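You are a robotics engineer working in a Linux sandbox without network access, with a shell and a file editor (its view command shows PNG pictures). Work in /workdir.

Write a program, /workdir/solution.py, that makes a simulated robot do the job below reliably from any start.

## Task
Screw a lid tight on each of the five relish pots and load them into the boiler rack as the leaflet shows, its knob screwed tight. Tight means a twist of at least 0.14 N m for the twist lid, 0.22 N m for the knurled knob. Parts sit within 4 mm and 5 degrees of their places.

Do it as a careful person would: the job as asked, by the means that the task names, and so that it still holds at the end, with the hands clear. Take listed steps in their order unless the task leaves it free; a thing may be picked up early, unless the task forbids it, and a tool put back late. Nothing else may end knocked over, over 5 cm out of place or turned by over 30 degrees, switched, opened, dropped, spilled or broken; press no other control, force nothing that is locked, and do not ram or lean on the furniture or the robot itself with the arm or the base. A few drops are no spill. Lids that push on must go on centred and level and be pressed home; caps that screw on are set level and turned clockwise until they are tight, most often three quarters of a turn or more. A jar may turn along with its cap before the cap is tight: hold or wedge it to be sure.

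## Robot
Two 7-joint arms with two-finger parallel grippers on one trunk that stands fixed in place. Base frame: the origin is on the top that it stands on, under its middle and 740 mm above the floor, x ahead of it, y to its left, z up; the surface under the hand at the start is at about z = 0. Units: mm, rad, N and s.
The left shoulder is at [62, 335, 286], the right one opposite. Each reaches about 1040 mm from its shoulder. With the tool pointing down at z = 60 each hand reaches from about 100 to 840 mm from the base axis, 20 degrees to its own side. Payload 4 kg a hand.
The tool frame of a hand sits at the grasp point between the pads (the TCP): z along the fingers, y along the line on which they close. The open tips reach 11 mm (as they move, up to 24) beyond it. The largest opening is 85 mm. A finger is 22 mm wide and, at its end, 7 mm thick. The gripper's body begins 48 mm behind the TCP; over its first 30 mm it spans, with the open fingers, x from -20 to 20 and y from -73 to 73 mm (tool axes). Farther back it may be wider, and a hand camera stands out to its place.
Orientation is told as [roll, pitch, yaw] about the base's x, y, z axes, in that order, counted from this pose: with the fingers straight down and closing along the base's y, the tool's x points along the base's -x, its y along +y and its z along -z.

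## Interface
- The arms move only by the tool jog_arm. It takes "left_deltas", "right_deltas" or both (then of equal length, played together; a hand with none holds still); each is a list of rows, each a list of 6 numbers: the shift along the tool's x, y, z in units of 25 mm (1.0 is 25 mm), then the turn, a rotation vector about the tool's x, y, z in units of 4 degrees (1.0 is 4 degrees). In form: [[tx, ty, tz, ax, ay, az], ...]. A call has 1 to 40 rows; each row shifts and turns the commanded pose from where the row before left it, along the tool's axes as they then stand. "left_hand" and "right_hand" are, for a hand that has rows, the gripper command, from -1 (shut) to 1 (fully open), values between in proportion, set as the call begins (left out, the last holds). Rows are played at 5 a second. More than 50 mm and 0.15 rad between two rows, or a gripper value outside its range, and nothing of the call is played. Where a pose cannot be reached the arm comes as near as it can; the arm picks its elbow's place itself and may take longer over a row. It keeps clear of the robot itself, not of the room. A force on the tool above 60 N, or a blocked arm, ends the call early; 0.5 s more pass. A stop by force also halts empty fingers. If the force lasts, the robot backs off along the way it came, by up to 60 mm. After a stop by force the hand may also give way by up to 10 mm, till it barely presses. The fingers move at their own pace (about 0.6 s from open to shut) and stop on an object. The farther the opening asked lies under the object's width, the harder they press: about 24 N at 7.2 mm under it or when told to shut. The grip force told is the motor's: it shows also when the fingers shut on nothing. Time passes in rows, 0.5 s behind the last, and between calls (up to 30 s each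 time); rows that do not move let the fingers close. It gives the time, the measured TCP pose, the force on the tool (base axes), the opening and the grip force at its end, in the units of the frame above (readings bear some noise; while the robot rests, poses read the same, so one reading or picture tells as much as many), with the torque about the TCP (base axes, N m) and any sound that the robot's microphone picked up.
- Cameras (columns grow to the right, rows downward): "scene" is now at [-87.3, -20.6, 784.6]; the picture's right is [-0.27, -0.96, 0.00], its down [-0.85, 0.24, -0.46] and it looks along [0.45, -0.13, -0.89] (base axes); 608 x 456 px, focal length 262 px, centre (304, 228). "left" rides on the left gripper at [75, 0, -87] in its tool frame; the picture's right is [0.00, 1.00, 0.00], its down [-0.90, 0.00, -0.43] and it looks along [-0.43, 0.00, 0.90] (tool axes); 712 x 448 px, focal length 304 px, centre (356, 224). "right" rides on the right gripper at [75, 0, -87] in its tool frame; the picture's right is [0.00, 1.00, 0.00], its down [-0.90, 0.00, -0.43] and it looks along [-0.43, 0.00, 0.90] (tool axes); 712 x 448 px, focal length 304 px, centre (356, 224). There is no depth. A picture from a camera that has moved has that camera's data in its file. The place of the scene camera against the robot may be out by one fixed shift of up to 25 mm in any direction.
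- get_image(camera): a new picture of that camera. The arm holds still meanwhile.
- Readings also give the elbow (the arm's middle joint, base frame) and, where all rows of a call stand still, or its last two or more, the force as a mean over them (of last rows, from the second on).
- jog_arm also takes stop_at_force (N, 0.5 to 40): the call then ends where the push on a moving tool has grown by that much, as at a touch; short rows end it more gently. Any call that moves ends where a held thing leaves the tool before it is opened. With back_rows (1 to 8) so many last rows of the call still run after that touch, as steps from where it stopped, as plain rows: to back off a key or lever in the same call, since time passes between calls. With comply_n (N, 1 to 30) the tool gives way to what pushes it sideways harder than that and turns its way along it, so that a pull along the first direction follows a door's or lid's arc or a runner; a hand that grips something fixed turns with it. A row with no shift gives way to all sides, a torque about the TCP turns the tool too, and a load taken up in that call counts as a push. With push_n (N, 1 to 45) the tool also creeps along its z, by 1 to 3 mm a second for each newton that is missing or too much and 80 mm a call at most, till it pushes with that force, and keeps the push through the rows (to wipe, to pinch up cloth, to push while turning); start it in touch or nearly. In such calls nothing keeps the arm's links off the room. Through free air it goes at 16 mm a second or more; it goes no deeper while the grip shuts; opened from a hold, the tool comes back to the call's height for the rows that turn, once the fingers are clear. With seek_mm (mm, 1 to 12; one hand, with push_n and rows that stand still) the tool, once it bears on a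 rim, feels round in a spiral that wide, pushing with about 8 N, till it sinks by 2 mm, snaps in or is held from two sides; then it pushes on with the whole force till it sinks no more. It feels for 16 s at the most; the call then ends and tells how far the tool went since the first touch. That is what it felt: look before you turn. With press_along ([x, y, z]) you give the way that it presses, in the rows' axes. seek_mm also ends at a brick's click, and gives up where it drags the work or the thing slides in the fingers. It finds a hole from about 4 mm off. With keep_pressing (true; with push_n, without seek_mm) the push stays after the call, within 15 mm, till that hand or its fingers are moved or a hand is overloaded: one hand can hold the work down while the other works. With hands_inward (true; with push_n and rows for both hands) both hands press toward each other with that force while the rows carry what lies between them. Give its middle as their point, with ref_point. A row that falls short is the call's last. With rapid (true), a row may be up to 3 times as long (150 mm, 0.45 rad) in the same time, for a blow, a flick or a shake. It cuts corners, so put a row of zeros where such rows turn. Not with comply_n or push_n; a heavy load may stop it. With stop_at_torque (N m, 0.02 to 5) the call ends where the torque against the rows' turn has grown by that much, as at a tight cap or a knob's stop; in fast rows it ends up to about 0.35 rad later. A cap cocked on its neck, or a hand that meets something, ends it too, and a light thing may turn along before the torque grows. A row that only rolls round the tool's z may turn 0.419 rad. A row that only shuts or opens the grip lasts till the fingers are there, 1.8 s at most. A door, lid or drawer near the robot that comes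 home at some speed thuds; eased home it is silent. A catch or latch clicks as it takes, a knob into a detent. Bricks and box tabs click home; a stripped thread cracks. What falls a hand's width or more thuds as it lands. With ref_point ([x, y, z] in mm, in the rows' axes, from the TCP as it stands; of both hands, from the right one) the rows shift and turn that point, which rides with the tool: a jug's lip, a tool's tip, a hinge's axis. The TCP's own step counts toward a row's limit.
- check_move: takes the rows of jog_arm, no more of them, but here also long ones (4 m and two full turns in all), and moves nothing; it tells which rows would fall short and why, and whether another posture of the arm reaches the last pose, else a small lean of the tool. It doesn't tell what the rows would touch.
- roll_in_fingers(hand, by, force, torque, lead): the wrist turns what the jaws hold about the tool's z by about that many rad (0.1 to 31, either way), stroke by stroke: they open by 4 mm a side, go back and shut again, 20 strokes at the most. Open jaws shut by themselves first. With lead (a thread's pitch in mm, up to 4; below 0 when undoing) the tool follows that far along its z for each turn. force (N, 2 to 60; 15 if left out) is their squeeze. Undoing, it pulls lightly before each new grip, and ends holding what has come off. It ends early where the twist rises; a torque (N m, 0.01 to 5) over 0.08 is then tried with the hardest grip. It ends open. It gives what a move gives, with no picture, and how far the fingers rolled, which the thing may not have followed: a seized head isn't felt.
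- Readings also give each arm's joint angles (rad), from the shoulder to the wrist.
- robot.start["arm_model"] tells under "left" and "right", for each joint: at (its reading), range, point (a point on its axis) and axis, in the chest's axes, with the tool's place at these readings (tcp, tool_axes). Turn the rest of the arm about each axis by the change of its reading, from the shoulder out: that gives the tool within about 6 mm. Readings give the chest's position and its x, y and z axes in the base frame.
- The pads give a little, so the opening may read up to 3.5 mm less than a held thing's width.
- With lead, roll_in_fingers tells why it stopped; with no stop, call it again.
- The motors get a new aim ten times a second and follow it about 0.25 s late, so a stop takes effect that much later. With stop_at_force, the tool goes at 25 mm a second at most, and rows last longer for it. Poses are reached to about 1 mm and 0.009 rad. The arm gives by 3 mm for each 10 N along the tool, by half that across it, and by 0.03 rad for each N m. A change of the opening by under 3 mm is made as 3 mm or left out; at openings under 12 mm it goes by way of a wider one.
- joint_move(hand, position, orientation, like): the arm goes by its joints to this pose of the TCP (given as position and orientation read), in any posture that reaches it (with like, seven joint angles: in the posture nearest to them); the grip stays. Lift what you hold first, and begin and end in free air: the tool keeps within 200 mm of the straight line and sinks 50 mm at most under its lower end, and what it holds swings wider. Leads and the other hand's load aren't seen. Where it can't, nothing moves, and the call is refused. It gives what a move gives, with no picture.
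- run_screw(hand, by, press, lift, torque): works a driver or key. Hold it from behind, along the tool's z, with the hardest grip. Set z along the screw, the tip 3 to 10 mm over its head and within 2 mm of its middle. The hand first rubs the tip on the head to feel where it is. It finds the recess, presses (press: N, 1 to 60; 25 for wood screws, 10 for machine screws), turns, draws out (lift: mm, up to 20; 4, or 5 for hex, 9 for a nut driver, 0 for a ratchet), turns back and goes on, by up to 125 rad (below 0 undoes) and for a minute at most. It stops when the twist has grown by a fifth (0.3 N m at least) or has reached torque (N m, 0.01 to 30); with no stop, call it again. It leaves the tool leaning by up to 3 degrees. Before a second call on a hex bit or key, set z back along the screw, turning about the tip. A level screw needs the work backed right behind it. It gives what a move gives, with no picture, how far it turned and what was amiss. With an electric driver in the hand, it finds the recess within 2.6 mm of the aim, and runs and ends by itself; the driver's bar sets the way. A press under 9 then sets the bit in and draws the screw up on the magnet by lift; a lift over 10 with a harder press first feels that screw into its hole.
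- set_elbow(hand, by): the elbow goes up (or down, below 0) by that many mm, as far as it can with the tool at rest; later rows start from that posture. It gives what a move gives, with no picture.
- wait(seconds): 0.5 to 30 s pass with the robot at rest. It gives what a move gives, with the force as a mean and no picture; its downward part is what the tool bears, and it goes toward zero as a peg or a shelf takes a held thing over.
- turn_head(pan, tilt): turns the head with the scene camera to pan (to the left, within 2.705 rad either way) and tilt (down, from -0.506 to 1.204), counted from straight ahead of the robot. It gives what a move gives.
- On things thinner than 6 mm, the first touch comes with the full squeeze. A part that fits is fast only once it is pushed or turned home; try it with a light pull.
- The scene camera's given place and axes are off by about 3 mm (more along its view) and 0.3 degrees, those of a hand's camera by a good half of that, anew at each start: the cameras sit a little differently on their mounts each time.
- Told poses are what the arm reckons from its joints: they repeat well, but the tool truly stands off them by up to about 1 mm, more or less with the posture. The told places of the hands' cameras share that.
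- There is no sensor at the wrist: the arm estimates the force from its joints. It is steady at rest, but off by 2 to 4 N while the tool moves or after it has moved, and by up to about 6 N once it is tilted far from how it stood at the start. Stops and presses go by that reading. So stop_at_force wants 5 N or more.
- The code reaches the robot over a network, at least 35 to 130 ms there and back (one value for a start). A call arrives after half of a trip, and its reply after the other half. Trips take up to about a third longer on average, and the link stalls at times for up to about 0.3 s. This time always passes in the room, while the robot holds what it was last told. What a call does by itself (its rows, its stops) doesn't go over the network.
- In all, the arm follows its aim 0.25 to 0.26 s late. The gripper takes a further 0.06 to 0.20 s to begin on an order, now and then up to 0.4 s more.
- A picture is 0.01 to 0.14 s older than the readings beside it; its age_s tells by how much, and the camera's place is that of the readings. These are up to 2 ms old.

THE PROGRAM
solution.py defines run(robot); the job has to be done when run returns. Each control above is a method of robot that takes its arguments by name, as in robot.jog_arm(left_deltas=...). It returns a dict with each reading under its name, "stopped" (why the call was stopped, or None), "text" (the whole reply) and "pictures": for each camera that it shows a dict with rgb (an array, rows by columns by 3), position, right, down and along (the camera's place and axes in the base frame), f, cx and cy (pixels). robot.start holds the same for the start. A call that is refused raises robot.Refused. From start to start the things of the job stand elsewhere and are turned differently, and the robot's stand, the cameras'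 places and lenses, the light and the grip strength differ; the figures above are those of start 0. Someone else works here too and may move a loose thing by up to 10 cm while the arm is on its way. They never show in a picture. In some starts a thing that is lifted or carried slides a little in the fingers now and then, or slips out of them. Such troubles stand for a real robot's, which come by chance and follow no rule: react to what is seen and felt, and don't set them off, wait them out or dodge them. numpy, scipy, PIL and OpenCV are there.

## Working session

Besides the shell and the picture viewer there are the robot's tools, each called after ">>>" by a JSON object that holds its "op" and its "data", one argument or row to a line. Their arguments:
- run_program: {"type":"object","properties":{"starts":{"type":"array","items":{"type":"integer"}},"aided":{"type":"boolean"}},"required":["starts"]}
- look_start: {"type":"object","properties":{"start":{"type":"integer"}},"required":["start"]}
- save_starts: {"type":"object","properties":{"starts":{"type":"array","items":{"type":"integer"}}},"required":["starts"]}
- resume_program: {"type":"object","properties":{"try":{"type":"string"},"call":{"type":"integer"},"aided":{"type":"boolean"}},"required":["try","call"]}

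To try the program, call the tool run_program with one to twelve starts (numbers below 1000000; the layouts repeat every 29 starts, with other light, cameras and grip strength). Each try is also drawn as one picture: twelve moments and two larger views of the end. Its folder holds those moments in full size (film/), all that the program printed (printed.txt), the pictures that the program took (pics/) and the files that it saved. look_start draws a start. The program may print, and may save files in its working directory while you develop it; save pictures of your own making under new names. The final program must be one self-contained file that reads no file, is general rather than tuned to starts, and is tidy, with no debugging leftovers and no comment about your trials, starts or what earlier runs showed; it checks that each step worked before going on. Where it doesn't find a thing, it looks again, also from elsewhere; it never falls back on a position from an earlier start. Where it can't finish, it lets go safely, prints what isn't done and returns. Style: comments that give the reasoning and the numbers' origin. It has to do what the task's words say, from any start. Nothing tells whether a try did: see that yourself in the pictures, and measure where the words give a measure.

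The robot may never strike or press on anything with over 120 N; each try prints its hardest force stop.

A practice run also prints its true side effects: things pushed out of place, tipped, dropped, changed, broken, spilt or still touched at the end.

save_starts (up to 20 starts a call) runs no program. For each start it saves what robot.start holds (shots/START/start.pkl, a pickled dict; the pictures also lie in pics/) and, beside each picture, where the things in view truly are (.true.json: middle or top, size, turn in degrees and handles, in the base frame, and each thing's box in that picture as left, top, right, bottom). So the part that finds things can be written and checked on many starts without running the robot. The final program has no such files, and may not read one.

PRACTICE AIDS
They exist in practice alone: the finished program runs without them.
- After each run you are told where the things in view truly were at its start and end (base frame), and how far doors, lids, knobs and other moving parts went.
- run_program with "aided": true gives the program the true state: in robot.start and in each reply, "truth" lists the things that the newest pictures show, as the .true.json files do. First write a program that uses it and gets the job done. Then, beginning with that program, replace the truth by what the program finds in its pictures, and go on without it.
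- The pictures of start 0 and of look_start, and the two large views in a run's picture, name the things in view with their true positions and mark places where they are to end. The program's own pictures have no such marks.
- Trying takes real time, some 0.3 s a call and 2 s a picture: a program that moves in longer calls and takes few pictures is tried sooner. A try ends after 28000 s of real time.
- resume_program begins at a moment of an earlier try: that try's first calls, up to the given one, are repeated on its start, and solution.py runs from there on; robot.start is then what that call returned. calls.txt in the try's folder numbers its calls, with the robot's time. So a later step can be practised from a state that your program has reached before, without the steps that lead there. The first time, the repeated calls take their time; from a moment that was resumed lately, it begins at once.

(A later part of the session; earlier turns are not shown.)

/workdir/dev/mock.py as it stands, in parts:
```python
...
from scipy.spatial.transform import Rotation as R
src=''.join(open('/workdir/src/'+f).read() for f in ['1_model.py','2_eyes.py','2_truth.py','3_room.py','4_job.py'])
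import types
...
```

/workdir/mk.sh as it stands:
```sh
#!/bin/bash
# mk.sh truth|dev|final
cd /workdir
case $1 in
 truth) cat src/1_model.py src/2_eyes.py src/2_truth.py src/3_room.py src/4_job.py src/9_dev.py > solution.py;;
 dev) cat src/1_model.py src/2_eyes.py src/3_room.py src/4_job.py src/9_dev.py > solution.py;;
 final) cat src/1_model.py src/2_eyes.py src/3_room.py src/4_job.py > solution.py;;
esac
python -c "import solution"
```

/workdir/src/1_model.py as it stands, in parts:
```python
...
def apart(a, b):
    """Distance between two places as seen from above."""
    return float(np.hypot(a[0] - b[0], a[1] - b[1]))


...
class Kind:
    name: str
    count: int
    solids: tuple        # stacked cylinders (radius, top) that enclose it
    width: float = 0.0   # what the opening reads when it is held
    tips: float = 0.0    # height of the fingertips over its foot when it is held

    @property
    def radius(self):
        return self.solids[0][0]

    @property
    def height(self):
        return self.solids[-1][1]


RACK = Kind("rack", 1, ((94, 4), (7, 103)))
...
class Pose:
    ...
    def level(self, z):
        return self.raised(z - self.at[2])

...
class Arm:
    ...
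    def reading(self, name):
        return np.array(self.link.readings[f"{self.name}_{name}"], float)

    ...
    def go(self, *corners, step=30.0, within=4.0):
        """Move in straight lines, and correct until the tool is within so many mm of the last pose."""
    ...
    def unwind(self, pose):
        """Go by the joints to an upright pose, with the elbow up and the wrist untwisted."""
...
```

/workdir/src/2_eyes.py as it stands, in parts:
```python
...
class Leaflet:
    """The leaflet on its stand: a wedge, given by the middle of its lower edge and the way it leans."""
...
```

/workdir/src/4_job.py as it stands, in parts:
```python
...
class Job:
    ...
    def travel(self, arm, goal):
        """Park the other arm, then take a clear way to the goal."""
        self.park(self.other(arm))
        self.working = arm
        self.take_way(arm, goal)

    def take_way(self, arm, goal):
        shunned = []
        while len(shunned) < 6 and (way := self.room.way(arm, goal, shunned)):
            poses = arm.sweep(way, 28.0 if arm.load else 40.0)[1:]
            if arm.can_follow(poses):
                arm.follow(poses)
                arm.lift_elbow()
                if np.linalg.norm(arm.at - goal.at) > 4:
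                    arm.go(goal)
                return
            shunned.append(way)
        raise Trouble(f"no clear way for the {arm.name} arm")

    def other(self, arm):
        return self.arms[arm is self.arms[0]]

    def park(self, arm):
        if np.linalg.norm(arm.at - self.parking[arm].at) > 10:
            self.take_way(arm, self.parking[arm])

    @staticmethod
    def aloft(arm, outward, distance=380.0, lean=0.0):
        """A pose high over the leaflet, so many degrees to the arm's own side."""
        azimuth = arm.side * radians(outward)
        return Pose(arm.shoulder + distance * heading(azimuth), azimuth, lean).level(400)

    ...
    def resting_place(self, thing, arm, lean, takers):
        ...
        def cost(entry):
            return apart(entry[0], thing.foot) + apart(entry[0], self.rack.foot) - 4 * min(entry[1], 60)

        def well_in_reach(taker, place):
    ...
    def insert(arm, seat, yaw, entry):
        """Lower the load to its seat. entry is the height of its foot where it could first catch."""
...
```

```bash
cd /workdir && cat > dev/ed.py <<'E'
class F:
    def __init__(s,p): s.p='/workdir/src/'+p; s.s=open(s.p).read()
    def rep(s,a,b):
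        assert s.s.count(a)==1,(a,s.s.count(a))
        s.s=s.s.replace(a,b); open(s.p,'w').write(s.s)
E
python - <<'E'
import sys; sys.path.insert(0,'dev')
from ed import F
f=F('1_model.py')
f.rep('''    @property
    def pose(self):
''','''    @property
    def turned_over(self):
        """Whether the shoulder is in its mirrored posture, half a turn round in its first and third joint."""
        _, raised, rolled, *_ = self.reading("joint angles")
        return raised < 0 and abs(rolled) > 1.2

    @property
    def pose(self):
''')
f=F('4_job.py')
f.rep('''        self.working = arm
        self.take_way(arm, goal)

''','''        self.working = arm
        self.untangle(arm)
        self.take_way(arm, goal)
        if self.untangle(arm):
            self.take_way(arm, goal)

    def untangle(self, arm):
        """Close to its base an arm may turn over, which leaves its joints near their stops. True if it had."""
        if arm.load or not arm.turned_over:
            return False
        try:
            self.take_way(arm, self.aloft(arm, -10))
        except Trouble:
            arm.go(arm.pose.level(Leaflet.HEIGHT + 80))
        arm.unwind(self.aloft(arm, -10))
        return True

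''')
f.rep('''        if np.linalg.norm(arm.at - self.parking[arm].at) > 10:
            self.take_way''','''        if np.linalg.norm(arm.at - self.parking[arm].at) > 10:
            self.untangle(arm)
            self.take_way''')
f.rep('''            return apart(entry[0], thing.foot) + apart(entry[0], self.rack.foot) - 4 * min(entry[1], 60)
''','''            place, space = entry
            cramped = max(0.0, 350 - apart(place, arm.shoulder))
            return apart(place, thing.foot) + apart(place, self.rack.foot) - 4 * min(space, 60) + 3 * cramped
''')
E
cat dev/mkres.py; sed -n 1,200p dev/mock.py | cut -c1-220 | head -90
```

```text
"""mkres.py run n [limit]: solution.py that resumes from the saved state at my call n; prints the robot's call number"""
import sys,json,os,subprocess
run,n=sys.argv[1],int(sys.argv[2]); f=f'/workdir/runs/{run}/states.jsonl'
if os.path.exists(f): d=[d for d in map(json.loads,open(f)) if d['n']==n][-1]
else:
    sys.path.insert(0,'/workdir/dev'); from ev import *
    X=Replay(run); X.survey(); X.calib(); r=[r for r in X.R if r['n']>n][0]; R=X.room
    T=lambda t:(t[0],t[1],t[2],1.0,t[0] in('divider','closed pot'))
    park=lambda sd:([60+380*cos(radians(25)),sd*(330+380*sin(radians(25))),400],sd*radians(25))
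    d=dict(table=[list(map(float,R.table.low)),list(map(float,R.table.high))],leaflet=[R.leaflet.front.tolist(),atan2(R.leaflet.back[1],R.leaflet.back[0])],loose=[T(t) for t in r['things'] if not t[3]],loaded=[T(t) for t in r['things'] if t[3]],
      shifts={k:v.tolist() for k,v in X.eyes.shifts.items()},sought=['rack','disc','divider','pot','closed pot','lid','knob'],troubled=True,working=r['cam'],parking=dict(left=park(1),right=park(-1)),opening=dict(left=0,right=68),load=None)
subprocess.run(['/workdir/mk.sh','dev'])
open('/workdir/solution.py','a').write(f'\n_STATE={d!r}\n_LIMIT={sys.argv[3] if len(sys.argv)>3 else 1e9}\n')
"""Kinematic stand-in for the robot: checks the job's logic on all layouts with the truth stub."""
import sys,json,pickle,time,numpy as np,io,contextlib
from scipy.spatial.transform import Rotation as R
src=''.join(open('/workdir/src/'+f).read() for f in ['1_model.py','2_eyes.py','2_truth.py','3_room.py','4_job.py'])
import types
S=types.ModuleType('S'); sys.modules['S']=S; exec(src,S.__dict__)
NAME={v:k for k,v in S.NAMES.items()}; NAME[S.CLOSED_POT]='relish pot'
import os; DROP=float(os.environ.get('DROP',0))
class Mock:
    class Refused(Exception): pass
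    def __init__(s,n,jit=0,seed=0):
        s.start=d=pickle.load(open(f'/workdir/shots/{n}/start.pkl','rb')); th={}
        for c in ['scene','left','right']:
            for t in json.load(open(f'/workdir/shots/{n}/pics/000_{c}.true.json'))['things']: th[(t['name'],tuple(t['centre']))]=t
        s.leaf=[t for t in th.values() if t['name']=='leaflet']
        s.things=S.true_things(list(th.values())); rng=np.random.default_rng(seed)
        def free(p,k,me=None): return all(S.apart(p,o.foot)>k.radius+o.kind.radius+20 for o in s.things if o is not me) and np.hypot(*p[:2])>100+k.radius and all(S.apart(p,(60,y))>70+k.radius for y in(330,-330))
        for k in S.KINDS:
            while sum(t.kind is k for t in s.things)<k.count:
                p=np.array([rng.uniform(150,420),rng.uniform(-400,400),0])
                if free(p,k): s.things.append(S.Thing(k,p))
        l=s.leaf[0]; b=S.heading(np.radians(l['yaw'])+np.pi/2); L=S.Leaflet(np.array([*l['centre'][:2],0])-96*b,np.radians(l['yaw'])+np.pi/2)
        if jit:
            for t in s.things:
                for _ in range(20):
                    p=t.foot+jit*rng.uniform(.4,1)*S.heading(rng.uniform(0,7))
                    if free(p,t.kind,t) and L.distance(p[None])[0]>t.kind.radius+20: t.foot=p; break
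        s.a={}
        for h in('left','right'):
            s.a[h]=dict(at=np.array(d[h+'_position']),ax=R.from_euler('xyz',d[h+'_orientation']).as_matrix()@np.diag([-1.,1,-1]),w=85.,held=None,yaw=np.pi)
        s.drop=DROP; s.rng=rng; s.t=0; s.calls=0; s.pics=0; s.knob=0; s.puts=0
    def truth(s):
        out=list(s.leaf)
        for t in s.things:
            c=t.foot+(6.3*S.heading(t.angle) if t.kind is S.DIVIDER else 0)
            out.append(dict(name=NAME[t.kind],centre=c.tolist(),foot_top_z=[t.foot[2],0],yaw=np.degrees(t.angle)+90*(t.kind is S.DIVIDER),tilt=0,closed=t.kind is S.CLOSED_POT))
        return out
    def reply(s,stopped=None):
        o=dict(stopped=stopped,text='',truth=s.truth()); s.calls+=1
        for h,a in s.a.items():
            side=1 if h=='left' else -1; az=np.arctan2(a['at'][1]-330*side,a['at'][0]-60)
            o[h+'_position']=a['at'].tolist(); o[h+'_orientation']=R.from_matrix(a['ax']@np.diag([-1.,1,-1])).as_euler('xyz').tolist()
            o[h+'_grip_width']=a['w']; o[h+'_joint angles']=[0]*6+[(az-a['yaw'])/(0.7*side)]
            o[h+'_wrist_force']=[0,0,0]; o[h+'_ft_torque']=[0,0,a.get('T',0)]
            j=s.job.arms[h=='right'].joints(S.Pose(a['at'],a['yaw'],np.arctan2(a['ax'][2,0],-a['ax'][2,2]))) if hasattr(s,'job') else None
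            o[h+'_elbow']=(j[0] if j else np.zeros(3)).tolist()
        return o
    def turn_head(s,**k): s.t+=1.5; return s.reply()
    def wait(s,seconds): s.t+=seconds; return s.reply()
    def set_elbow(s,**k): return s.reply()
    def get_image(s,camera):
        s.pics+=1; o=s.reply(); o['pictures']={camera:s.start['pictures'][camera]}; return o
    def check_move(s,**k): s.calls+=1; return dict(text='every row is in reach')
    def joint_move(s,hand,position,orientation,like):
        a=s.a[hand]; a['at']=np.array(position); a['ax']=R.from_euler('xyz',orientation).as_matrix()@np.diag([-1.,1,-1]); a['yaw']=S.wrap(orientation[2]-np.pi); s.t+=8; return s.reply()
    def support(s,t):
        r=[o for o in s.things if o.kind is S.RACK][0]
        if S.apart(r.foot,t.foot)>94: return 0
        return {S.DIVIDER:4,S.POT:4,S.CLOSED_POT:4,S.LID:66.3,S.DISC:75,S.KNOB:100.7}[t.kind]
    def jog_arm(s,**k):
        h='left' if 'left_deltas' in k else 'right'; a=s.a[h]; rows=np.array(k[h+'_deltas'],float)
        assert 1<=len(rows)<=40,len(rows)
        if h+'_hand' in k:
            w=(k[h+'_hand']+1)/2*85; assert -1e-9<=w<=85+1e-9,w; s.t+=0.6; o=s.a['left' if h=='right' else 'right']
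            if a['held'] and w>a['held'].kind.width:
                t=a['held']; s.puts+=t.foot[2]<2; a['held']=None; a['T']=0
                if not o.get('helps'): t.foot[2]=s.support(t)
                if t.kind is S.LID and t.foot[2]>50:
                    p=min((p for p in s.things if p.kind is S.POT),key=lambda p:S.apart(p.foot,t.foot)); assert S.apart(p.foot,t.foot)<2
                    s.things.remove(t); p.kind=S.CLOSED_POT
                if t.kind is S.KNOB and t.foot[2]>50: t.foot[2]=max(93,100.7-s.knob/360*1.25)
            a['helps']=False
            for t in s.things:
                if w<t.kind.width and t.kind is not S.RACK and not a['held']:
                    p=S.holding(t.kind,t.foot,a['yaw'],np.arctan2(a['ax'][2,0],-a['ax'][2,2]))
                    if np.linalg.norm(p.at-a['at'])<4: a['held']=t; a['off']=a['ax'].T@(t.foot-a['at']); a['ang']=t.angle-a['yaw']
            a['w']=a['held'].kind.width if a['held'] else w
            t=o['held']
            if w<50 and t and not a['held'] and np.linalg.norm(t.foot+[0,0,22]-a['at'])<10: a['w']=54; a['helps']=True
        s.t+=0.6; stop=None
        for r in rows:
            ang=np.radians(4*np.linalg.norm(r[3:])); assert np.linalg.norm(r[:3])<=2.0001 and ang<=(0.419 if np.abs(r[:5]).max()<1e-9 else 0.15),r
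            a['at']=a['at']+a['ax']@r[:3]*25; a['ax']=a['ax']@R.from_rotvec(r[3:]*4,degrees=True).as_matrix(); s.t+=0.2
            a['yaw']+=S.wrap(np.arctan2(a['ax'][0,1],-a['ax'][1,1])-a['yaw'])
            t=a['held']
            if t:
                t.foot=a['at']+a['ax']@a['off']; t.angle=a['yaw']+a['ang']; z=s.support(t) if not s.knob else 0
                if s.drop and r[2]<0 and t.foot[2]>8 and (t.kind is not S.KNOB or t.foot[2]<50) and 'stop_at_force' not in k and s.rng.random()<s.drop:
                    r0=[o for o in s.things if o.kind is S.RACK][0]
                    if S.apart(r0.foot,t.foot)>150 or (t.kind is S.CLOSED_POT and abs(S.apart(r0.foot,t.foot)-56)<1):
```

```bash
cd /workdir && python dev/mkres.py 026_start120 76 50 && sed -n 74,78p runs/026_start120/calls.txt
```

```text
74 142.6 s jog_arm
75 144.2 s jog_arm
76 146.0 s jog_arm
77 147.0 s check_move
78 149.1 s jog_arm
```

>>> {"op": "resume_program", "data": {
  "try": "026_start120",
  "call": 76,
  "aided": true
}}

```text
start 120: the program ran to its end; ended at 249 s after 59 calls; force stops 0; side effects: none; picture: runs/027_start120/film.png
truly, at the start (base frame, mm): boiler rack middle [493.0, -43.0, 52.0], turned -3.0 degrees; ring divider middle [885.0, -67.0, 26.0], turned 76.0 degrees; relish pot middle [331.0, -75.0, 34.0], turned -62.0 degrees; relish pot middle [195.0, -91.0, 34.0], turned -99.0 degrees; relish pot middle [341.0, 31.0, 34.0], turned 52.0 degrees; relish pot middle [335.0, -196.0, 34.0], turned 125.0 degrees; relish pot middle [97.0, -91.0, 34.0], turned 146.0 degrees; clamp disc middle [44.0, 136.0, 9.0], turned 85.0 degrees; twist lid middle [547.0, -288.0, 6.0], turned -51.0 degrees; twist lid middle [615.0, -192.0, 6.0], turned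 113.0 degrees; twist lid middle [657.0, -88.0, 6.0], turned -161.0 degrees; twist lid middle [684.0, -279.0, 6.0], turned 103.0 degrees; twist lid middle [701.0, -4.0, 6.0], turned -178.0 degrees; knurled knob middle [682.0, 133.0, 17.0], turned 22.0 degrees; leaflet middle [413.0, 255.0, 133.0], turned 15.0 degrees
truly, at the end (base frame, mm): boiler rack middle [493.0, -43.0, 52.0], turned -3.0 degrees; ring divider middle [493.0, -48.0, 30.0], turned -2.0 degrees; relish pot middle [528.0, 2.0, 38.0], turned -53.0 degrees; relish pot middle [195.0, -91.0, 34.0], turned -99.0 degrees; relish pot middle [460.0, 4.0, 38.0], turned 124.0 degrees; relish pot middle [335.0, -196.0, 34.0], turned 125.0 degrees; relish pot middle [97.0, -91.0, 34.0], turned 146.0 degrees; clamp disc middle [44.0, 136.0, 9.0], turned 85.0 degrees; twist lid middle [547.0, -288.0, 6.0], turned -51.0 degrees; twist lid middle [615.0, -192.0, 6.0], turned 113.0 degrees; twist lid middle [657.0, -88.0, 6.0], turned -161.0 degrees; twist lid middle [684.0, -279.0, 6.0], turned 103.0 degrees; twist lid middle [701.0, -4.0, 6.0], turned -178.0 degrees; knurled knob middle [682.0, 133.0, 17.0], turned 22.0 degrees; leaflet middle [413.0, 255.0, 133.0], turned 15.0 degrees
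```

```bash
cd /workdir && sed -E 's/ F \[[^]]*\] Tz \S+//' runs/027_start120/log.txt | head -24 | cut -c1-190
```

```text
===== setting the divider call 0 real 0 cpu 1
2 149.8 r  etch/pick/travel/untangle/take_way dz-286 a7 {'right_hand': 1.0} [435.2, -263.8, 399.2] w 85.2 0.0 q [2.5, -0.2, 2.1, 1.4, 0.2, 1.6, -0.2]   
3 156.3 r joint /fetch/pick/travel/untangle/unwind dz0 a0  [434.3, -263.9, 399.6] w 85.2 0.0 q [0.2, 0.2, -0.0, 1.4, -0.0, 1.6, 0.0]   
5 159.4 r  divider/fetch/pick/travel/take_way dz240 a-7  [259.2, -268.7, 182.0] w 85.2 0.1 q [0.2, 0.2, -0.1, 2.1, 0.0, 1.1, -0.0]   
6 PIC right set_divider/fetch/pick/look
    MEAS divider True like 5.89 moved [0.0, 0.0] err [-0.2, -1.0, 0.0] yaw -29.0 tilt 0.0
7 161.8 r  set_divider/fetch/pick/go dz95 a-0 {'right_hand': -0.06} [228.9, -278.5, 92.6] w 40.5 0.1 q [0.2, 0.4, -0.1, 2.3, 0.0, 0.7, -0.0]   V(211,-287,0 y-29 t0)
8 163.0 r  set_divider/fetch/pick/go dz-0 a-0  [230.3, -278.7, 92.5] w 40.5 0.1 q [0.2, 0.4, -0.1, 2.3, 0.0, 0.7, -0.0]   V(211,-287,0 y-29 t0)
9 164.2 r  set_divider/fetch/pick/go dz0 a-0  [229.9, -277.8, 92.7] w 40.5 0.1 q [0.2, 0.4, -0.1, 2.3, 0.0, 0.7, -0.0]   V(211,-287,0 y-29 t0)
10 PIC right set_divider/fetch/pick/look
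    MEAS divider True like 5.44 moved [0.6, 0.1] err [0.4, -0.9, 0.0] yaw -29.0 tilt 0.0
11 167.1 r  _divider/fetch/pick/take_hold/feel dz35 a-0 {'stop_at_force': 7} [218.4, -281.0, 59.1] w 40.5 0.2 q [0.2, 0.5, -0.1, 2.4, 0.1, 0.6, -0.1]   V(211,-287,0 y-29 t0)
12 168.4 r  _divider/fetch/pick/take_hold/grip dz0 a0 {'right_hand': -1.0} [218.4, -281.0, 59.2] w 24.0 23.6 q [0.2, 0.5, -0.1, 2.4, 0.1, 0.6, -0.1]   V(212,-288,0 y-29 t0)
13 170.0 r  set_divider/fetch/pick/go dz-14 a0  [218.4, -281.5, 74.7] w 24.0 24.2 q [0.2, 0.4, -0.1, 2.4, 0.0, 0.6, -0.0]   V(212,-288,15 y-29 t0)
15 174.8 r  set_divider/bring/travel/take_way dz-230 a-15  [496.0, -40.8, 191.3] w 24.0 23.9 q [0.5, 0.9, -0.1, 0.9, 0.1, 1.7, -0.1]   
16 PIC right set_divider/bring/look_at_rack/look
    LOAD divider True slid [0.0, 0.0, 0.0] err [-1.3, -0.7, 1.1] yaw -13.0 tilt 0.0
    RACK True [0.53, 0.53] moved [-1.1, -1.1] err [-1.5, -0.9, 0.0] yaw -3.0 tilt 0.0
17 176.8 r  set_divider/insert/go dz30 a-10  [494.8, -41.4, 159.6] w 24.0 23.7 q [0.5, 0.9, -0.2, 1.0, 0.2, 1.6, 0.1]   
18 178.1 r  set_divider/insert/go dz0 a0  [494.7, -40.2, 159.2] w 24.0 23.8 q [0.5, 0.9, -0.2, 1.0, 0.2, 1.6, 0.1]   
19 186.8 r  set_divider/insert/feel dz93 a-0 {'stop_at_force': 7} [495.4, -39.5, 64.0] w 24.0 24.3 q [0.5, 1.0, -0.2, 1.1, 0.2, 1.4, 0.1] STOP stopped in row 39 (right hand): the force on th
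20 188.1 r  set_divider/leave/let_go/grip dz0 a0 {'right_hand': -0.06} [495.3, -39.5, 64.0] w 39.6 0.1 q [0.5, 1.0, -0.2, 1.1, 0.2, 1.4, 0.1]   R(493,-43,0 y-3 t0) V(493,-48,4 y-2 t0)
21 190.1 r  set_divider/leave/go dz-114 a-0  [496.3, -39.8, 185.3] w 39.6 0.0 q [0.5, 0.9, -0.2, 0.9, 0.2, 1.7, 0.1]   
22 PIC right set_divider/leave/look_at_rack/look
```

```bash
cd /workdir && ./mk.sh dev
```

```text
(no output)
```

>>> {"op": "run_program", "data": {
  "starts": [133,134,135,136,137,138,139,140,141,142,144,149],
  "aided": true
}}

```text
start 133: the program ran to its end; ended at 1106 s after 597 calls; force stops 0; side effects: none; picture: runs/028_start133/film.png
truly, at the start (base frame, mm): boiler rack middle [300.0, 80.0, 52.0], turned -90.0 degrees; ring divider middle [431.0, -326.0, 26.0], turned -50.0 degrees; relish pot middle [251.0, 371.0, 34.0], turned -97.0 degrees; relish pot middle [335.0, 280.0, 34.0], turned 123.0 degrees; relish pot middle [480.0, 434.0, 34.0], turned 110.0 degrees; relish pot middle [383.0, 376.0, 34.0], turned -46.0 degrees; relish pot middle [193.0, 524.0, 34.0], turned -43.0 degrees; clamp disc middle [335.0, 545.0, 9.0], turned -76.0 degrees; twist lid middle [451.0, -34.0, 6.0], turned -66.0 degrees; twist lid middle [354.0, -157.0, 6.0], turned -11.0 degrees; twist lid middle [365.0, -62.0, 6.0], turned 173.0 degrees; twist lid middle [140.0, -1.0, 6.0], turned 50.0 degrees; twist lid middle [442.0, 219.0, 6.0], turned 76.0 degrees; knurled knob middle [147.0, -91.0, 17.0], turned 135.0 degrees; leaflet middle [629.0, 111.0, 133.0], turned -93.0 degrees
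truly, at the end (base frame, mm): boiler rack middle [300.0, 80.0, 52.0], turned -90.0 degrees; ring divider middle [299.0, 74.0, 30.0], turned -18.0 degrees; relish pot middle [284.0, 132.0, 38.0], turned -171.0 degrees; relish pot middle [347.0, 111.0, 38.0], turned -167.0 degrees; relish pot middle [283.0, 25.0, 38.0], turned 11.0 degrees; relish pot middle [244.0, 79.0, 38.0], turned -34.0 degrees; relish pot middle [346.0, 47.0, 38.0], turned -118.0 degrees; clamp disc middle [301.0, 80.0, 84.0], turned -160.0 degrees; twist lid middle [244.0, 79.0, 69.0], turned 168.0 degrees; twist lid middle [346.0, 47.0, 69.0], turned -68.0 degrees; twist lid middle [347.0, 111.0, 69.0], turned 93.0 degrees; twist lid middle [284.0, 132.0, 69.0], turned -81.0 degrees; twist lid middle [283.0, 25.0, 69.0], turned -3.0 degrees; knurled knob middle [300.0, 80.0, 110.0], turned -96.0 degrees
The rack is loaded.

start 134: the program ran to its end; ended at 1095 s after 599 calls; force stops 0; side effects: none; picture: runs/028_start134/film.png
truly, at the start (base frame, mm): boiler rack middle [358.0, -137.0, 52.0], turned 179.0 degrees; ring divider middle [370.0, -549.0, 26.0], turned -109.0 degrees; relish pot middle [191.0, 57.0, 34.0], turned -87.0 degrees; relish pot middle [272.0, 168.0, 34.0], turned -99.0 degrees; relish pot middle [435.0, 15.0, 34.0], turned -158.0 degrees; relish pot middle [146.0, 158.0, 34.0], turned 171.0 degrees; relish pot middle [338.0, 38.0, 34.0], turned -12.0 degrees; clamp disc middle [463.0, 188.0, 9.0], turned -179.0 degrees; twist lid middle [136.0, -241.0, 6.0], turned 0.0 degrees; twist lid middle [123.0, -133.0, 6.0], turned 117.0 degrees; twist lid middle [408.0, -378.0, 6.0], turned -84.0 degrees; twist lid middle [316.0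, -300.0, 6.0], turned -52.0 degrees; knurled knob middle [162.0, -362.0, 17.0], turned 170.0 degrees; leaflet middle [627.0, -177.0, 133.0], turned -92.0 degrees
truly, at the end (base frame, mm): boiler rack middle [358.0, -137.0, 52.0], turned 179.0 degrees; ring divider middle [354.0, -142.0, 30.0], turned -38.0 degrees; relish pot middle [324.0, -182.0, 38.0], turned -86.0 degrees; relish pot middle [391.0, -184.0, 38.0], turned -108.0 degrees; relish pot middle [359.0, -82.0, 38.0], turned -99.0 degrees; relish pot middle [412.0, -122.0, 38.0], turned -89.0 degrees; relish pot middle [306.0, -120.0, 38.0], turned -75.0 degrees; clamp disc middle [358.0, -138.0, 84.0], turned 141.0 degrees; twist lid middle [324.0, -182.0, 69.0], turned -139.0 degrees; twist lid middle [306.0, -120.0, 69.0], turned 91.0 degrees; twist lid middle [412.0, -122.0, 69.0], turned -124.0 degrees; twist lid middle [391.0, -184.0, 69.0], turned -133.0 degrees; twist lid middle [359.0, -82.0, 69.0], turned -55.0 degrees; knurled knob middle [358.0, -137.0, 110.0], turned 19.0 degrees
The rack is loaded.

start 135: the program ran to its end; ended at 1167 s after 655 calls; force stops 0; side effects: none; picture: runs/028_start135/film.png
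truly, at the start (base frame, mm): boiler rack middle [297.0, -153.0, 52.0], turned 91.0 degrees; ring divider middle [270.0, -560.0, 26.0], turned 146.0 degrees; relish pot middle [218.0, 23.0, 34.0], turned -39.0 degrees; relish pot middle [65.0, 187.0, 34.0], turned -152.0 degrees; relish pot middle [194.0, 171.0, 34.0], turned -90.0 degrees; relish pot middle [403.0, 93.0, 34.0], turned 83.0 degrees; relish pot middle [283.0, 179.0, 34.0], turned -131.0 degrees; clamp disc middle [231.0, 371.0, 9.0], turned 15.0 degrees; twist lid middle [245.0, -318.0, 6.0], turned -150.0 degrees; twist lid middle [149.0, -216.0, 6.0], turned -64.0 degrees; twist lid middle [164.0, -353.0, 6.0], turned -173.0 degrees; twist lid middle [434.0, -349.0, 6.0], turned -57.0 degrees; twist lid middle [444.0, -257.0, 6.0], turned -170.0 degrees; knurled knob middle [340.0, -346.0, 17.0], turned 39.0 degrees; leaflet middle [629.0, -143.0, 133.0], turned -78.0 degrees
truly, at the end (base frame, mm): boiler rack middle [297.0, -153.0, 52.0], turned 91.0 degrees; ring divider middle [293.0, -148.0, 30.0], turned -125.0 degrees; relish pot middle [252.0, -120.0, 38.0], turned -127.0 degrees; relish pot middle [314.0, -98.0, 38.0], turned -160.0 degrees; relish pot middle [353.0, -151.0, 38.0], turned -20.0 degrees; relish pot middle [316.0, -205.0, 38.0], turned 152.0 degrees; relish pot middle [252.0, -185.0, 38.0], turned 145.0 degrees; clamp disc middle [297.0, -153.0, 84.0], turned -64.0 degrees; twist lid middle [316.0, -205.0, 69.0], turned 124.0 degrees; twist lid middle [252.0, -120.0, 69.0], turned 165.0 degrees; twist lid middle [353.0, -151.0, 69.0], turned 101.0 degrees; twist lid middle [314.0, -98.0, 69.0], turned -71.0 degrees; twist lid middle [252.0, -185.0, 69.0], turned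 140.0 degrees; knurled knob middle [297.0, -153.0, 110.0], turned 173.0 degrees
The rack is loaded.

start 136: the program ran to its end; ended at 1213 s after 697 calls; force stops 0; side effects: none; picture: runs/028_start136/film.png
truly, at the start (base frame, mm): boiler rack middle [477.0, 80.0, 52.0], turned -179.0 degrees; ring divider middle [43.0, 158.0, 26.0], turned -12.0 degrees; relish pot middle [631.0, 5.0, 34.0], turned 174.0 degrees; relish pot middle [718.0, 260.0, 34.0], turned 125.0 degrees; relish pot middle [774.0, 62.0, 34.0], turned 58.0 degrees; relish pot middle [762.0, -102.0, 34.0], turned 64.0 degrees; relish pot middle [627.0, 255.0, 34.0], turned -52.0 degrees; clamp disc middle [946.0, -1.0, 9.0], turned -166.0 degrees; twist lid middle [315.0, 116.0, 6.0], turned 100.0 degrees; twist lid middle [193.0, 77.0, 6.0], turned -16.0 degrees; twist lid middle [284.0, 195.0, 6.0], turned 176.0 degrees; twist lid middle [188.0, -151.0, 6.0], turned 27.0 degrees; twist lid middle [326.0, -3.0, 6.0], turned -149.0 degrees; knurled knob middle [249.0, -1.0, 17.0], turned 106.0 degrees; leaflet middle [472.0, -214.0, 133.0], turned -177.0 degrees
truly, at the end (base frame, mm): boiler rack middle [477.0, 81.0, 52.0], turned -179.0 degrees; ring divider middle [472.0, 83.0, 30.0], turned -107.0 degrees; relish pot middle [510.0, 36.0, 38.0], turned -31.0 degrees; relish pot middle [477.0, 136.0, 38.0], turned 79.0 degrees; relish pot middle [424.0, 99.0, 38.0], turned 112.0 degrees; relish pot middle [444.0, 35.0, 38.0], turned 125.0 degrees; relish pot middle [531.0, 100.0, 38.0], turned -29.0 degrees; clamp disc middle [477.0, 82.0, 84.0], turned -168.0 degrees; twist lid middle [510.0, 36.0, 69.0], turned 34.0 degrees; twist lid middle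 [424.0, 99.0, 69.0], turned -11.0 degrees; twist lid middle [477.0, 136.0, 69.0], turned 150.0 degrees; twist lid middle [444.0, 35.0, 69.0], turned 45.0 degrees; twist lid middle [531.0, 100.0, 69.0], turned 76.0 degrees; knurled knob middle [477.0, 81.0, 110.0], turned -124.0 degrees; leaflet middle [472.0, -214.0, 133.0], turned -177.0 degrees
setting the disc: the left arm stopped in row 4 (left hand): the held thing left the tool; the commanded pose is now the measured one
The rack is loaded.

start 137: the program ran to its end; ended at 1156 s after 649 calls; force stops 0; side effects: none; picture: runs/028_start137/film.png
truly, at the start (base frame, mm): boiler rack middle [470.0, -50.0, 52.0], turned 0.0 degrees; ring divider middle [912.0, -102.0, 26.0], turned -83.0 degrees; relish pot middle [311.0, -125.0, 34.0], turned -111.0 degrees; relish pot middle [-1.0, -100.0, 34.0], turned 76.0 degrees; relish pot middle [87.0, -81.0, 34.0], turned -108.0 degrees; relish pot middle [279.0, -36.0, 34.0], turned -23.0 degrees; relish pot middle [311.0, -316.0, 34.0], turned 111.0 degrees; clamp disc middle [90.0, 161.0, 9.0], turned 163.0 degrees; twist lid middle [543.0, -221.0, 6.0], turned 148.0 degrees; twist lid middle [863.0, 81.0, 6.0], turned -131.0 degrees; twist lid middle [715.0, -128.0, 6.0], turned -80.0 degrees; twist lid middle [751.0, 35.0, 6.0], turned -164.0 degrees; twist lid middle [274.0, 59.0, 6.0], turned -9.0 degrees; knurled knob middle [610.0, 89.0, 17.0], turned 41.0 degrees; leaflet middle [546.0, 262.0, 133.0], turned 0.0 degrees
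truly, at the end (base frame, mm): boiler rack middle [470.0, -50.0, 52.0], turned 0.0 degrees; ring divider middle [465.0, -51.0, 30.0], turned -71.0 degrees; relish pot middle [523.0, -66.0, 38.0], turned 168.0 degrees; relish pot middle [471.0, -105.0, 38.0], turned -63.0 degrees; relish pot middle [437.0, -4.0, 38.0], turned 75.0 degrees; relish pot middle [417.0, -67.0, 38.0], turned 153.0 degrees; clamp disc middle [469.0, -50.0, 84.0], turned 140.0 degrees; twist lid middle [503.0, -4.0, 69.0], turned 113.0 degrees; twist lid middle [523.0, -66.0, 69.0], turned 175.0 degrees; twist lid middle [417.0, -67.0, 69.0], turned -152.0 degrees; twist lid middle [471.0, -105.0, 69.0], turned 102.0 degrees; twist lid middle [437.0, -4.0, 69.0], turned -111.0 degrees; knurled knob middle [470.0, -50.0, 110.0], turned 135.0 degrees; leaflet middle [546.0, 262.0, 133.0], turned 0.0 degrees
The rack is loaded.

start 138: the program ran to its end; ended at 1424 s after 643 calls; force stops 0; side effects: none; picture: runs/028_start138/film.png
truly, at the start (base frame, mm): boiler rack middle [336.0, 185.0, 52.0], turned -105.0 degrees; ring divider middle [375.0, -293.0, 26.0], turned -32.0 degrees; relish pot middle [444.0, 467.0, 34.0], turned 28.0 degrees; relish pot middle [176.0, 369.0, 34.0], turned -13.0 degrees; relish pot middle [431.0, 351.0, 34.0], turned -71.0 degrees; relish pot middle [313.0, 373.0, 34.0], turned -71.0 degrees; relish pot middle [330.0, 474.0, 34.0], turned 97.0 degrees; clamp disc middle [453.0, 639.0, 9.0], turned -36.0 degrees; twist lid middle [134.0, 138.0, 6.0], turned 85.0 degrees; twist lid middle [230.0, -77.0, 6.0], turned -70.0 degrees; twist lid middle [131.0, 26.0, 6.0], turned 56.0 degrees; twist lid middle [392.0, -69.0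, 6.0], turned -86.0 degrees; twist lid middle [312.0, -23.0, 6.0], turned -78.0 degrees; knurled knob middle [400.0, 7.0, 17.0], turned -161.0 degrees; leaflet middle [620.0, 240.0, 133.0], turned -84.0 degrees
truly, at the end (base frame, mm): boiler rack middle [336.0, 185.0, 52.0], turned -105.0 degrees; ring divider middle [340.0, 181.0, 30.0], turned 38.0 degrees; relish pot middle [389.0, 206.0, 38.0], turned 58.0 degrees; relish pot middle [305.0, 140.0, 38.0], turned 153.0 degrees; relish pot middle [283.0, 202.0, 38.0], turned -75.0 degrees; relish pot middle [370.0, 142.0, 38.0], turned -143.0 degrees; relish pot middle [334.0, 243.0, 38.0], turned 1.0 degrees; clamp disc middle [453.0, 639.0, 9.0], turned -36.0 degrees; twist lid middle [334.0, 243.0, 69.0], turned 15.0 degrees; twist lid middle [158.0, 186.0, 6.0], turned -44.0 degrees; twist lid middle [305.0, 140.0, 69.0], turned -23.0 degrees; twist lid middle [370.0, 142.0, 69.0], turned -176.0 degrees; twist lid middle [283.0, 202.0, 69.0], turned -140.0 degrees; knurled knob middle [400.0, 7.0, 17.0], turned -161.0 degrees; leaflet middle [529.0, -730.0, 133.0], turned -90.0 degrees
setting the lids: the right arm stopped in row 12 (right hand): the held thing left the tool; the commanded pose is now the measured one
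setting the lids: the lid does not go down to its seat
setting the lids: the lid does not go down to its seat
setting the lids: the lid does not go down to its seat
setting the lids: the lid does not go down to its seat
setting the lids: the lid does not go down to its seat
setting the lids: the lid does not go down to its seat
setting the lids: the lid does not go down to its seat
Not done: setting the lids, setting the disc, setting the knob, tightening the knob

start 139: the program ran to its end; ended at 1098 s after 585 calls; force stops 0; side effects: none; picture: runs/028_start139/film.png
truly, at the start (base frame, mm): boiler rack middle [523.0, 37.0, 52.0], turned -178.0 degrees; ring divider middle [56.0, 166.0, 26.0], turned 169.0 degrees; relish pot middle [624.0, 232.0, 34.0], turned 80.0 degrees; relish pot middle [718.0, 239.0, 34.0], turned -96.0 degrees; relish pot middle [901.0, 91.0, 34.0], turned 65.0 degrees; relish pot middle [747.0, 71.0, 34.0], turned -110.0 degrees; relish pot middle [694.0, -75.0, 34.0], turned 45.0 degrees; clamp disc middle [896.0, -60.0, 9.0], turned 44.0 degrees; twist lid middle [428.0, 210.0, 6.0], turned -20.0 degrees; twist lid middle [277.0, 147.0, 6.0], turned -168.0 degrees; twist lid middle [367.0, 29.0, 6.0], turned 163.0 degrees; twist lid middle [346.0, -72.0, 6.0], turned 180.0 degrees; twist lid middle [255.0, -73.0, 6.0], turned 178.0 degrees; knurled knob middle [523.0, 225.0, 17.0], turned -51.0 degrees; leaflet middle [528.0, -285.0, 133.0], turned -173.0 degrees
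truly, at the end (base frame, mm): boiler rack middle [522.0, 37.0, 52.0], turned -178.0 degrees; ring divider middle [526.0, 32.0, 30.0], turned 37.0 degrees; relish pot middle [557.0, -10.0, 38.0], turned 45.0 degrees; relish pot middle [521.0, 92.0, 38.0], turned -163.0 degrees; relish pot middle [470.0, 52.0, 38.0], turned 68.0 degrees; relish pot middle [576.0, 55.0, 38.0], turned -56.0 degrees; relish pot middle [490.0, -9.0, 38.0], turned 97.0 degrees; clamp disc middle [522.0, 36.0, 84.0], turned 45.0 degrees; twist lid middle [557.0, -10.0, 69.0], turned -147.0 degrees; twist lid middle [521.0, 92.0, 69.0], turned 149.0 degrees; twist lid middle [490.0, -9.0, 69.0], turned 92.0 degrees; twist lid middle [576.0, 55.0, 69.0], turned 167.0 degrees; twist lid middle [470.0, 52.0, 69.0], turned 134.0 degrees; knurled knob middle [522.0, 37.0, 110.0], turned 25.0 degrees; leaflet middle [528.0, -285.0, 133.0], turned -173.0 degrees
The rack is loaded.

start 140: the program ran to its end; ended at 1242 s after 739 calls; force stops 0; side effects: none; picture: runs/028_start140/film.png
truly, at the start (base frame, mm): boiler rack middle [470.0, -65.0, 52.0], turned -2.0 degrees; ring divider middle [889.0, -102.0, 26.0], turned -84.0 degrees; relish pot middle [301.0, -37.0, 34.0], turned -17.0 degrees; relish pot middle [385.0, -232.0, 34.0], turned 60.0 degrees; relish pot middle [119.0, -186.0, 34.0], turned 140.0 degrees; relish pot middle [107.0, -70.0, 34.0], turned 96.0 degrees; relish pot middle [377.0, 85.0, 34.0], turned -61.0 degrees; clamp disc middle [106.0, 154.0, 9.0], turned 56.0 degrees; twist lid middle [619.0, -305.0, 6.0], turned -23.0 degrees; twist lid middle [627.0, 60.0, 6.0], turned 90.0 degrees; twist lid middle [526.0, 90.0, 6.0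], turned -5.0 degrees; twist lid middle [677.0, -44.0, 6.0], turned -176.0 degrees; twist lid middle [745.0, 51.0, 6.0], turned -138.0 degrees; knurled knob middle [497.0, -298.0, 17.0], turned 122.0 degrees; leaflet middle [444.0, 287.0, 133.0], turned -1.0 degrees
truly, at the end (base frame, mm): boiler rack middle [470.0, -66.0, 52.0], turned -2.0 degrees; ring divider middle [465.0, -67.0, 30.0], turned -75.0 degrees; relish pot middle [507.0, -23.0, 38.0], turned 8.0 degrees; relish pot middle [417.0, -79.0, 38.0], turned 79.0 degrees; relish pot middle [524.0, -86.0, 38.0], turned -174.0 degrees; relish pot middle [467.0, -121.0, 38.0], turned 136.0 degrees; relish pot middle [440.0, -20.0, 38.0], turned 170.0 degrees; clamp disc middle [470.0, -66.0, 84.0], turned 4.0 degrees; twist lid middle [467.0, -121.0, 69.0], turned -80.0 degrees; twist lid middle [440.0, -20.0, 69.0], turned 118.0 degrees; twist lid middle [507.0, -23.0, 69.0], turned -94.0 degrees; twist lid middle [417.0, -79.0, 69.0], turned 93.0 degrees; twist lid middle [524.0, -86.0, 69.0], turned 176.0 degrees; knurled knob middle [470.0, -66.0, 110.0], turned -110.0 degrees; leaflet middle [444.0, 290.0, 133.0], turned -1.0 degrees
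seating a pot: the closed pot has slipped in the fingers
The rack is loaded.

start 141: the program ran to its end; ended at 1825 s after 1146 calls; force stops 0; side effects: none; picture: runs/028_start141/film.png
truly, at the start (base frame, mm): boiler rack middle [462.0, -61.0, 52.0], turned 3.0 degrees; ring divider middle [934.0, -44.0, 26.0], turned 31.0 degrees; relish pot middle [282.0, -245.0, 34.0], turned -92.0 degrees; relish pot middle [147.0, -17.0, 34.0], turned -89.0 degrees; relish pot middle [-8.0, -151.0, 34.0], turned -164.0 degrees; relish pot middle [251.0, 29.0, 34.0], turned 0.0 degrees; relish pot middle [294.0, -111.0, 34.0], turned 147.0 degrees; clamp disc middle [102.0, 190.0, 9.0], turned -7.0 degrees; twist lid middle [649.0, -70.0, 6.0], turned -35.0 degrees; twist lid middle [611.0, 118.0, 6.0], turned 57.0 degrees; twist lid middle [428.0, 113.0, 6.0], turned 121.0 degrees; twist lid middle [713.0, -219.0, 6.0], turned 153.0 degrees; twist lid middle [485.0, -281.0, 6.0], turned 43.0 degrees; knurled knob middle [772.0, 68.0, 17.0], turned -124.0 degrees; leaflet middle [502.0, 273.0, 133.0], turned 1.0 degrees
truly, at the end (base frame, mm): 
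setting the divider: the right arm stopped in row 11 (right hand): the held thing left the tool; the commanded pose is now the measured one
lifting a pot to tighten its lid: the right arm stopped in row 4 (right hand): the held thing left the tool; the commanded pose is now the measured one
setting the knob: the left arm stopped in row 8 (left hand): the held thing left the tool; the commanded pose is now the measured one
setting the knob: could not get hold of a knob
setting the knob: could not get hold of a knob
setting the knob: could not get hold of a knob
setting the knob: could not get hold of a knob
setting the knob: could not get hold of a knob
setting the knob: could not get hold of a knob
setting the knob: could not get hold of a knob
Not done: setting the knob, tightening the knob

start 142: the program ran to its end; ended at 1362 s after 772 calls; force stops 0; side effects: none; picture: runs/028_start142/film.png
truly, at the start (base frame, mm): boiler rack middle [300.0, 180.0, 52.0], turned -90.0 degrees; ring divider middle [435.0, -210.0, 26.0], turned -99.0 degrees; relish pot middle [161.0, 329.0, 34.0], turned 148.0 degrees; relish pot middle [366.0, 410.0, 34.0], turned -87.0 degrees; relish pot middle [253.0, 355.0, 34.0], turned 150.0 degrees; clamp disc middle [375.0, 586.0, 9.0], turned 179.0 degrees; twist lid middle [221.0, -100.0, 6.0], turned -54.0 degrees; twist lid middle [473.0, 43.0, 6.0], turned -110.0 degrees; twist lid middle [303.0, -13.0, 6.0], turned 166.0 degrees; twist lid middle [143.0, 237.0, 6.0], turned -98.0 degrees; twist lid middle [179.0, 1.0, 6.0], turned -136.0 degrees; knurled knob middle [443.0, -64.0, 17.0], turned 65.0 degrees; leaflet middle [630.0, 172.0, 133.0], turned -91.0 degrees
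truly, at the end (base frame, mm): boiler rack middle [300.0, 180.0, 52.0], turned -90.0 degrees; ring divider middle [299.0, 175.0, 30.0], turned -17.0 degrees; relish pot middle [246.0, 179.0, 38.0], turned -162.0 degrees; relish pot middle [284.0, 127.0, 38.0], turned -176.0 degrees; relish pot middle [347.0, 149.0, 38.0], turned 117.0 degrees; relish pot middle [282.0, 233.0, 38.0], turned 81.0 degrees; relish pot middle [345.0, 213.0, 38.0], turned -171.0 degrees; clamp disc middle [300.0, 179.0, 84.0], turned 104.0 degrees; twist lid middle [345.0, 213.0, 69.0], turned -118.0 degrees; twist lid middle [347.0, 149.0, 69.0], turned -151.0 degrees; twist lid middle [246.0, 179.0, 69.0], turned 148.0 degrees; twist lid middle [282.0, 233.0, 69.0], turned -59.0 degrees; twist lid middle [284.0, 127.0, 69.0], turned 152.0 degrees; knurled knob middle [300.0, 180.0, 110.0], turned 179.0 degrees; leaflet middle [529.0, -730.0, 133.0], turned -90.0 degrees
lifting a pot to tighten its lid: the right arm stopped in row 6 (right hand): the held thing left the tool; the commanded pose is now the measured one
The rack is loaded.

start 144: the program ran to its end; ended at 846 s after 500 calls; force stops 0; side effects: none; picture: runs/028_start144/film.png
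truly, at the start (base frame, mm): boiler rack middle [501.0, -41.0, 52.0], turned 88.0 degrees; ring divider middle [906.0, -132.0, 26.0], turned 82.0 degrees; relish pot middle [260.0, -31.0, 34.0], turned -88.0 degrees; relish pot middle [353.0, -131.0, 34.0], turned -66.0 degrees; relish pot middle [266.0, -227.0, 34.0], turned 124.0 degrees; relish pot middle [377.0, -280.0, 34.0], turned -56.0 degrees; relish pot middle [183.0, 78.0, 34.0], turned -180.0 degrees; clamp disc middle [114.0, -198.0, 9.0], turned 92.0 degrees; twist lid middle [628.0, -379.0, 6.0], turned 91.0 degrees; twist lid middle [778.0, 90.0, 6.0], turned 45.0 degrees; twist lid middle [479.0, -235.0, 6.0], turned -116.0 degrees; twist lid middle [676.0, -125.0, 6.0], turned -72.0 degrees; twist lid middle [672.0, -21.0, 6.0], turned -45.0 degrees; knurled knob middle [663.0, -216.0, 17.0], turned 15.0 degrees; leaflet middle [478.0, 205.0, 133.0], turned -6.0 degrees
truly, at the end (base frame, mm): boiler rack middle [502.0, -41.0, 52.0], turned 88.0 degrees; ring divider middle [508.0, -41.0, 30.0], turned 89.0 degrees; relish pot middle [459.0, -8.0, 38.0], turned -162.0 degrees; relish pot middle [521.0, 11.0, 38.0], turned -17.0 degrees; relish pot middle [519.0, -94.0, 38.0], turned -141.0 degrees; relish pot middle [458.0, -73.0, 38.0], turned -15.0 degrees; relish pot middle [652.0, -106.0, 34.0], turned 122.0 degrees; clamp disc middle [114.0, -198.0, 9.0], turned 92.0 degrees; twist lid middle [652.0, -106.0, 65.0], turned 28.0 degrees; twist lid middle [519.0, -94.0, 69.0], turned -62.0 degrees; twist lid middle [458.0, -73.0, 69.0], turned -178.0 degrees; twist lid middle [459.0, -8.0, 69.0], turned -115.0 degrees; twist lid middle [521.0, 11.0, 69.0], turned -88.0 degrees; knurled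 knob middle [663.0, -216.0, 17.0], turned 15.0 degrees; leaflet middle [478.0, 205.0, 133.0], turned -6.0 degrees
tightening a lid: the left arm stopped in row 16 (left hand): the arm was blocked (upper arm on something outside); the commanded pose is now the measured one
tightening a lid: the left arm stopped in row 5 (left hand): the arm was blocked; the commanded pose is now the measured one
tightening a lid: the left arm stopped in row 8 (left hand): the arm was blocked; the commanded pose is now the measured one
tightening a lid: the left arm stopped in row 9 (left hand): the arm was blocked (upper arm on something outside); the commanded pose is now the measured one
tightening a lid: the left arm stopped in row 15 (left hand): the arm was blocked; the commanded pose is now the measured one
tightening a lid: the left arm stopped in row 8 (left hand): the arm was blocked (upper arm on something outside); the commanded pose is now the measured one
tightening a lid: the left arm stopped in row 10 (left hand): the arm was blocked (upper arm on something outside); the commanded pose is now the measured one
tightening a lid: the left arm stopped in row 4 (left hand): the arm was blocked (upper arm on something outside); the commanded pose is now the measured one
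Not done: tightening a lid, seating a pot, fetching the pots, setting the lids, setting the disc, setting the knob, tightening the knob

start 149: the program ran to its end; ended at 1112 s after 604 calls; force stops 0; side effects: none; picture: runs/028_start149/film.png
truly, at the start (base frame, mm): boiler rack middle [493.0, -44.0, 52.0], turned -3.0 degrees; ring divider middle [885.0, -68.0, 26.0], turned 76.0 degrees; relish pot middle [331.0, -76.0, 34.0], turned -62.0 degrees; relish pot middle [195.0, -91.0, 34.0], turned -99.0 degrees; relish pot middle [341.0, 30.0, 34.0], turned 52.0 degrees; relish pot middle [335.0, -196.0, 34.0], turned 125.0 degrees; relish pot middle [97.0, -92.0, 34.0], turned 146.0 degrees; clamp disc middle [44.0, 136.0, 9.0], turned 85.0 degrees; twist lid middle [547.0, -288.0, 6.0], turned -51.0 degrees; twist lid middle [615.0, -192.0, 6.0], turned 113.0 degrees; twist lid middle [657.0, -88.0, 6.0], turned -161.0 degrees; twist lid middle [684.0, -280.0, 6.0], turned 103.0 degrees; twist lid middle [701.0, -4.0, 6.0], turned -178.0 degrees; knurled knob middle [682.0, 133.0, 17.0], turned 22.0 degrees; leaflet middle [413.0, 255.0, 133.0], turned 15.0 degrees
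truly, at the end (base frame, mm): boiler rack middle [496.0, -46.0, 52.0], turned -3.0 degrees; ring divider middle [495.0, -52.0, 30.0], turned -2.0 degrees; relish pot middle [465.0, 1.0, 38.0], turned 29.0 degrees; relish pot middle [494.0, -101.0, 38.0], turned -60.0 degrees; relish pot middle [531.0, -2.0, 38.0], turned 63.0 degrees; relish pot middle [443.0, -61.0, 38.0], turned 126.0 degrees; relish pot middle [547.0, -65.0, 38.0], turned -133.0 degrees; clamp disc middle [495.0, -46.0, 84.0], turned 26.0 degrees; twist lid middle [494.0, -101.0, 69.0], turned -147.0 degrees; twist lid middle [465.0, 1.0, 69.0], turned 44.0 degrees; twist lid middle [531.0, -2.0, 69.0], turned 140.0 degrees; twist lid middle [547.0, -65.0, 69.0], turned 84.0 degrees; twist lid middle [443.0, -61.0, 69.0], turned 82.0 degrees; knurled knob middle [496.0, -46.0, 110.0], turned 90.0 degrees; leaflet middle [413.0, 255.0, 133.0], turned 15.0 degrees
The rack is loaded.
```

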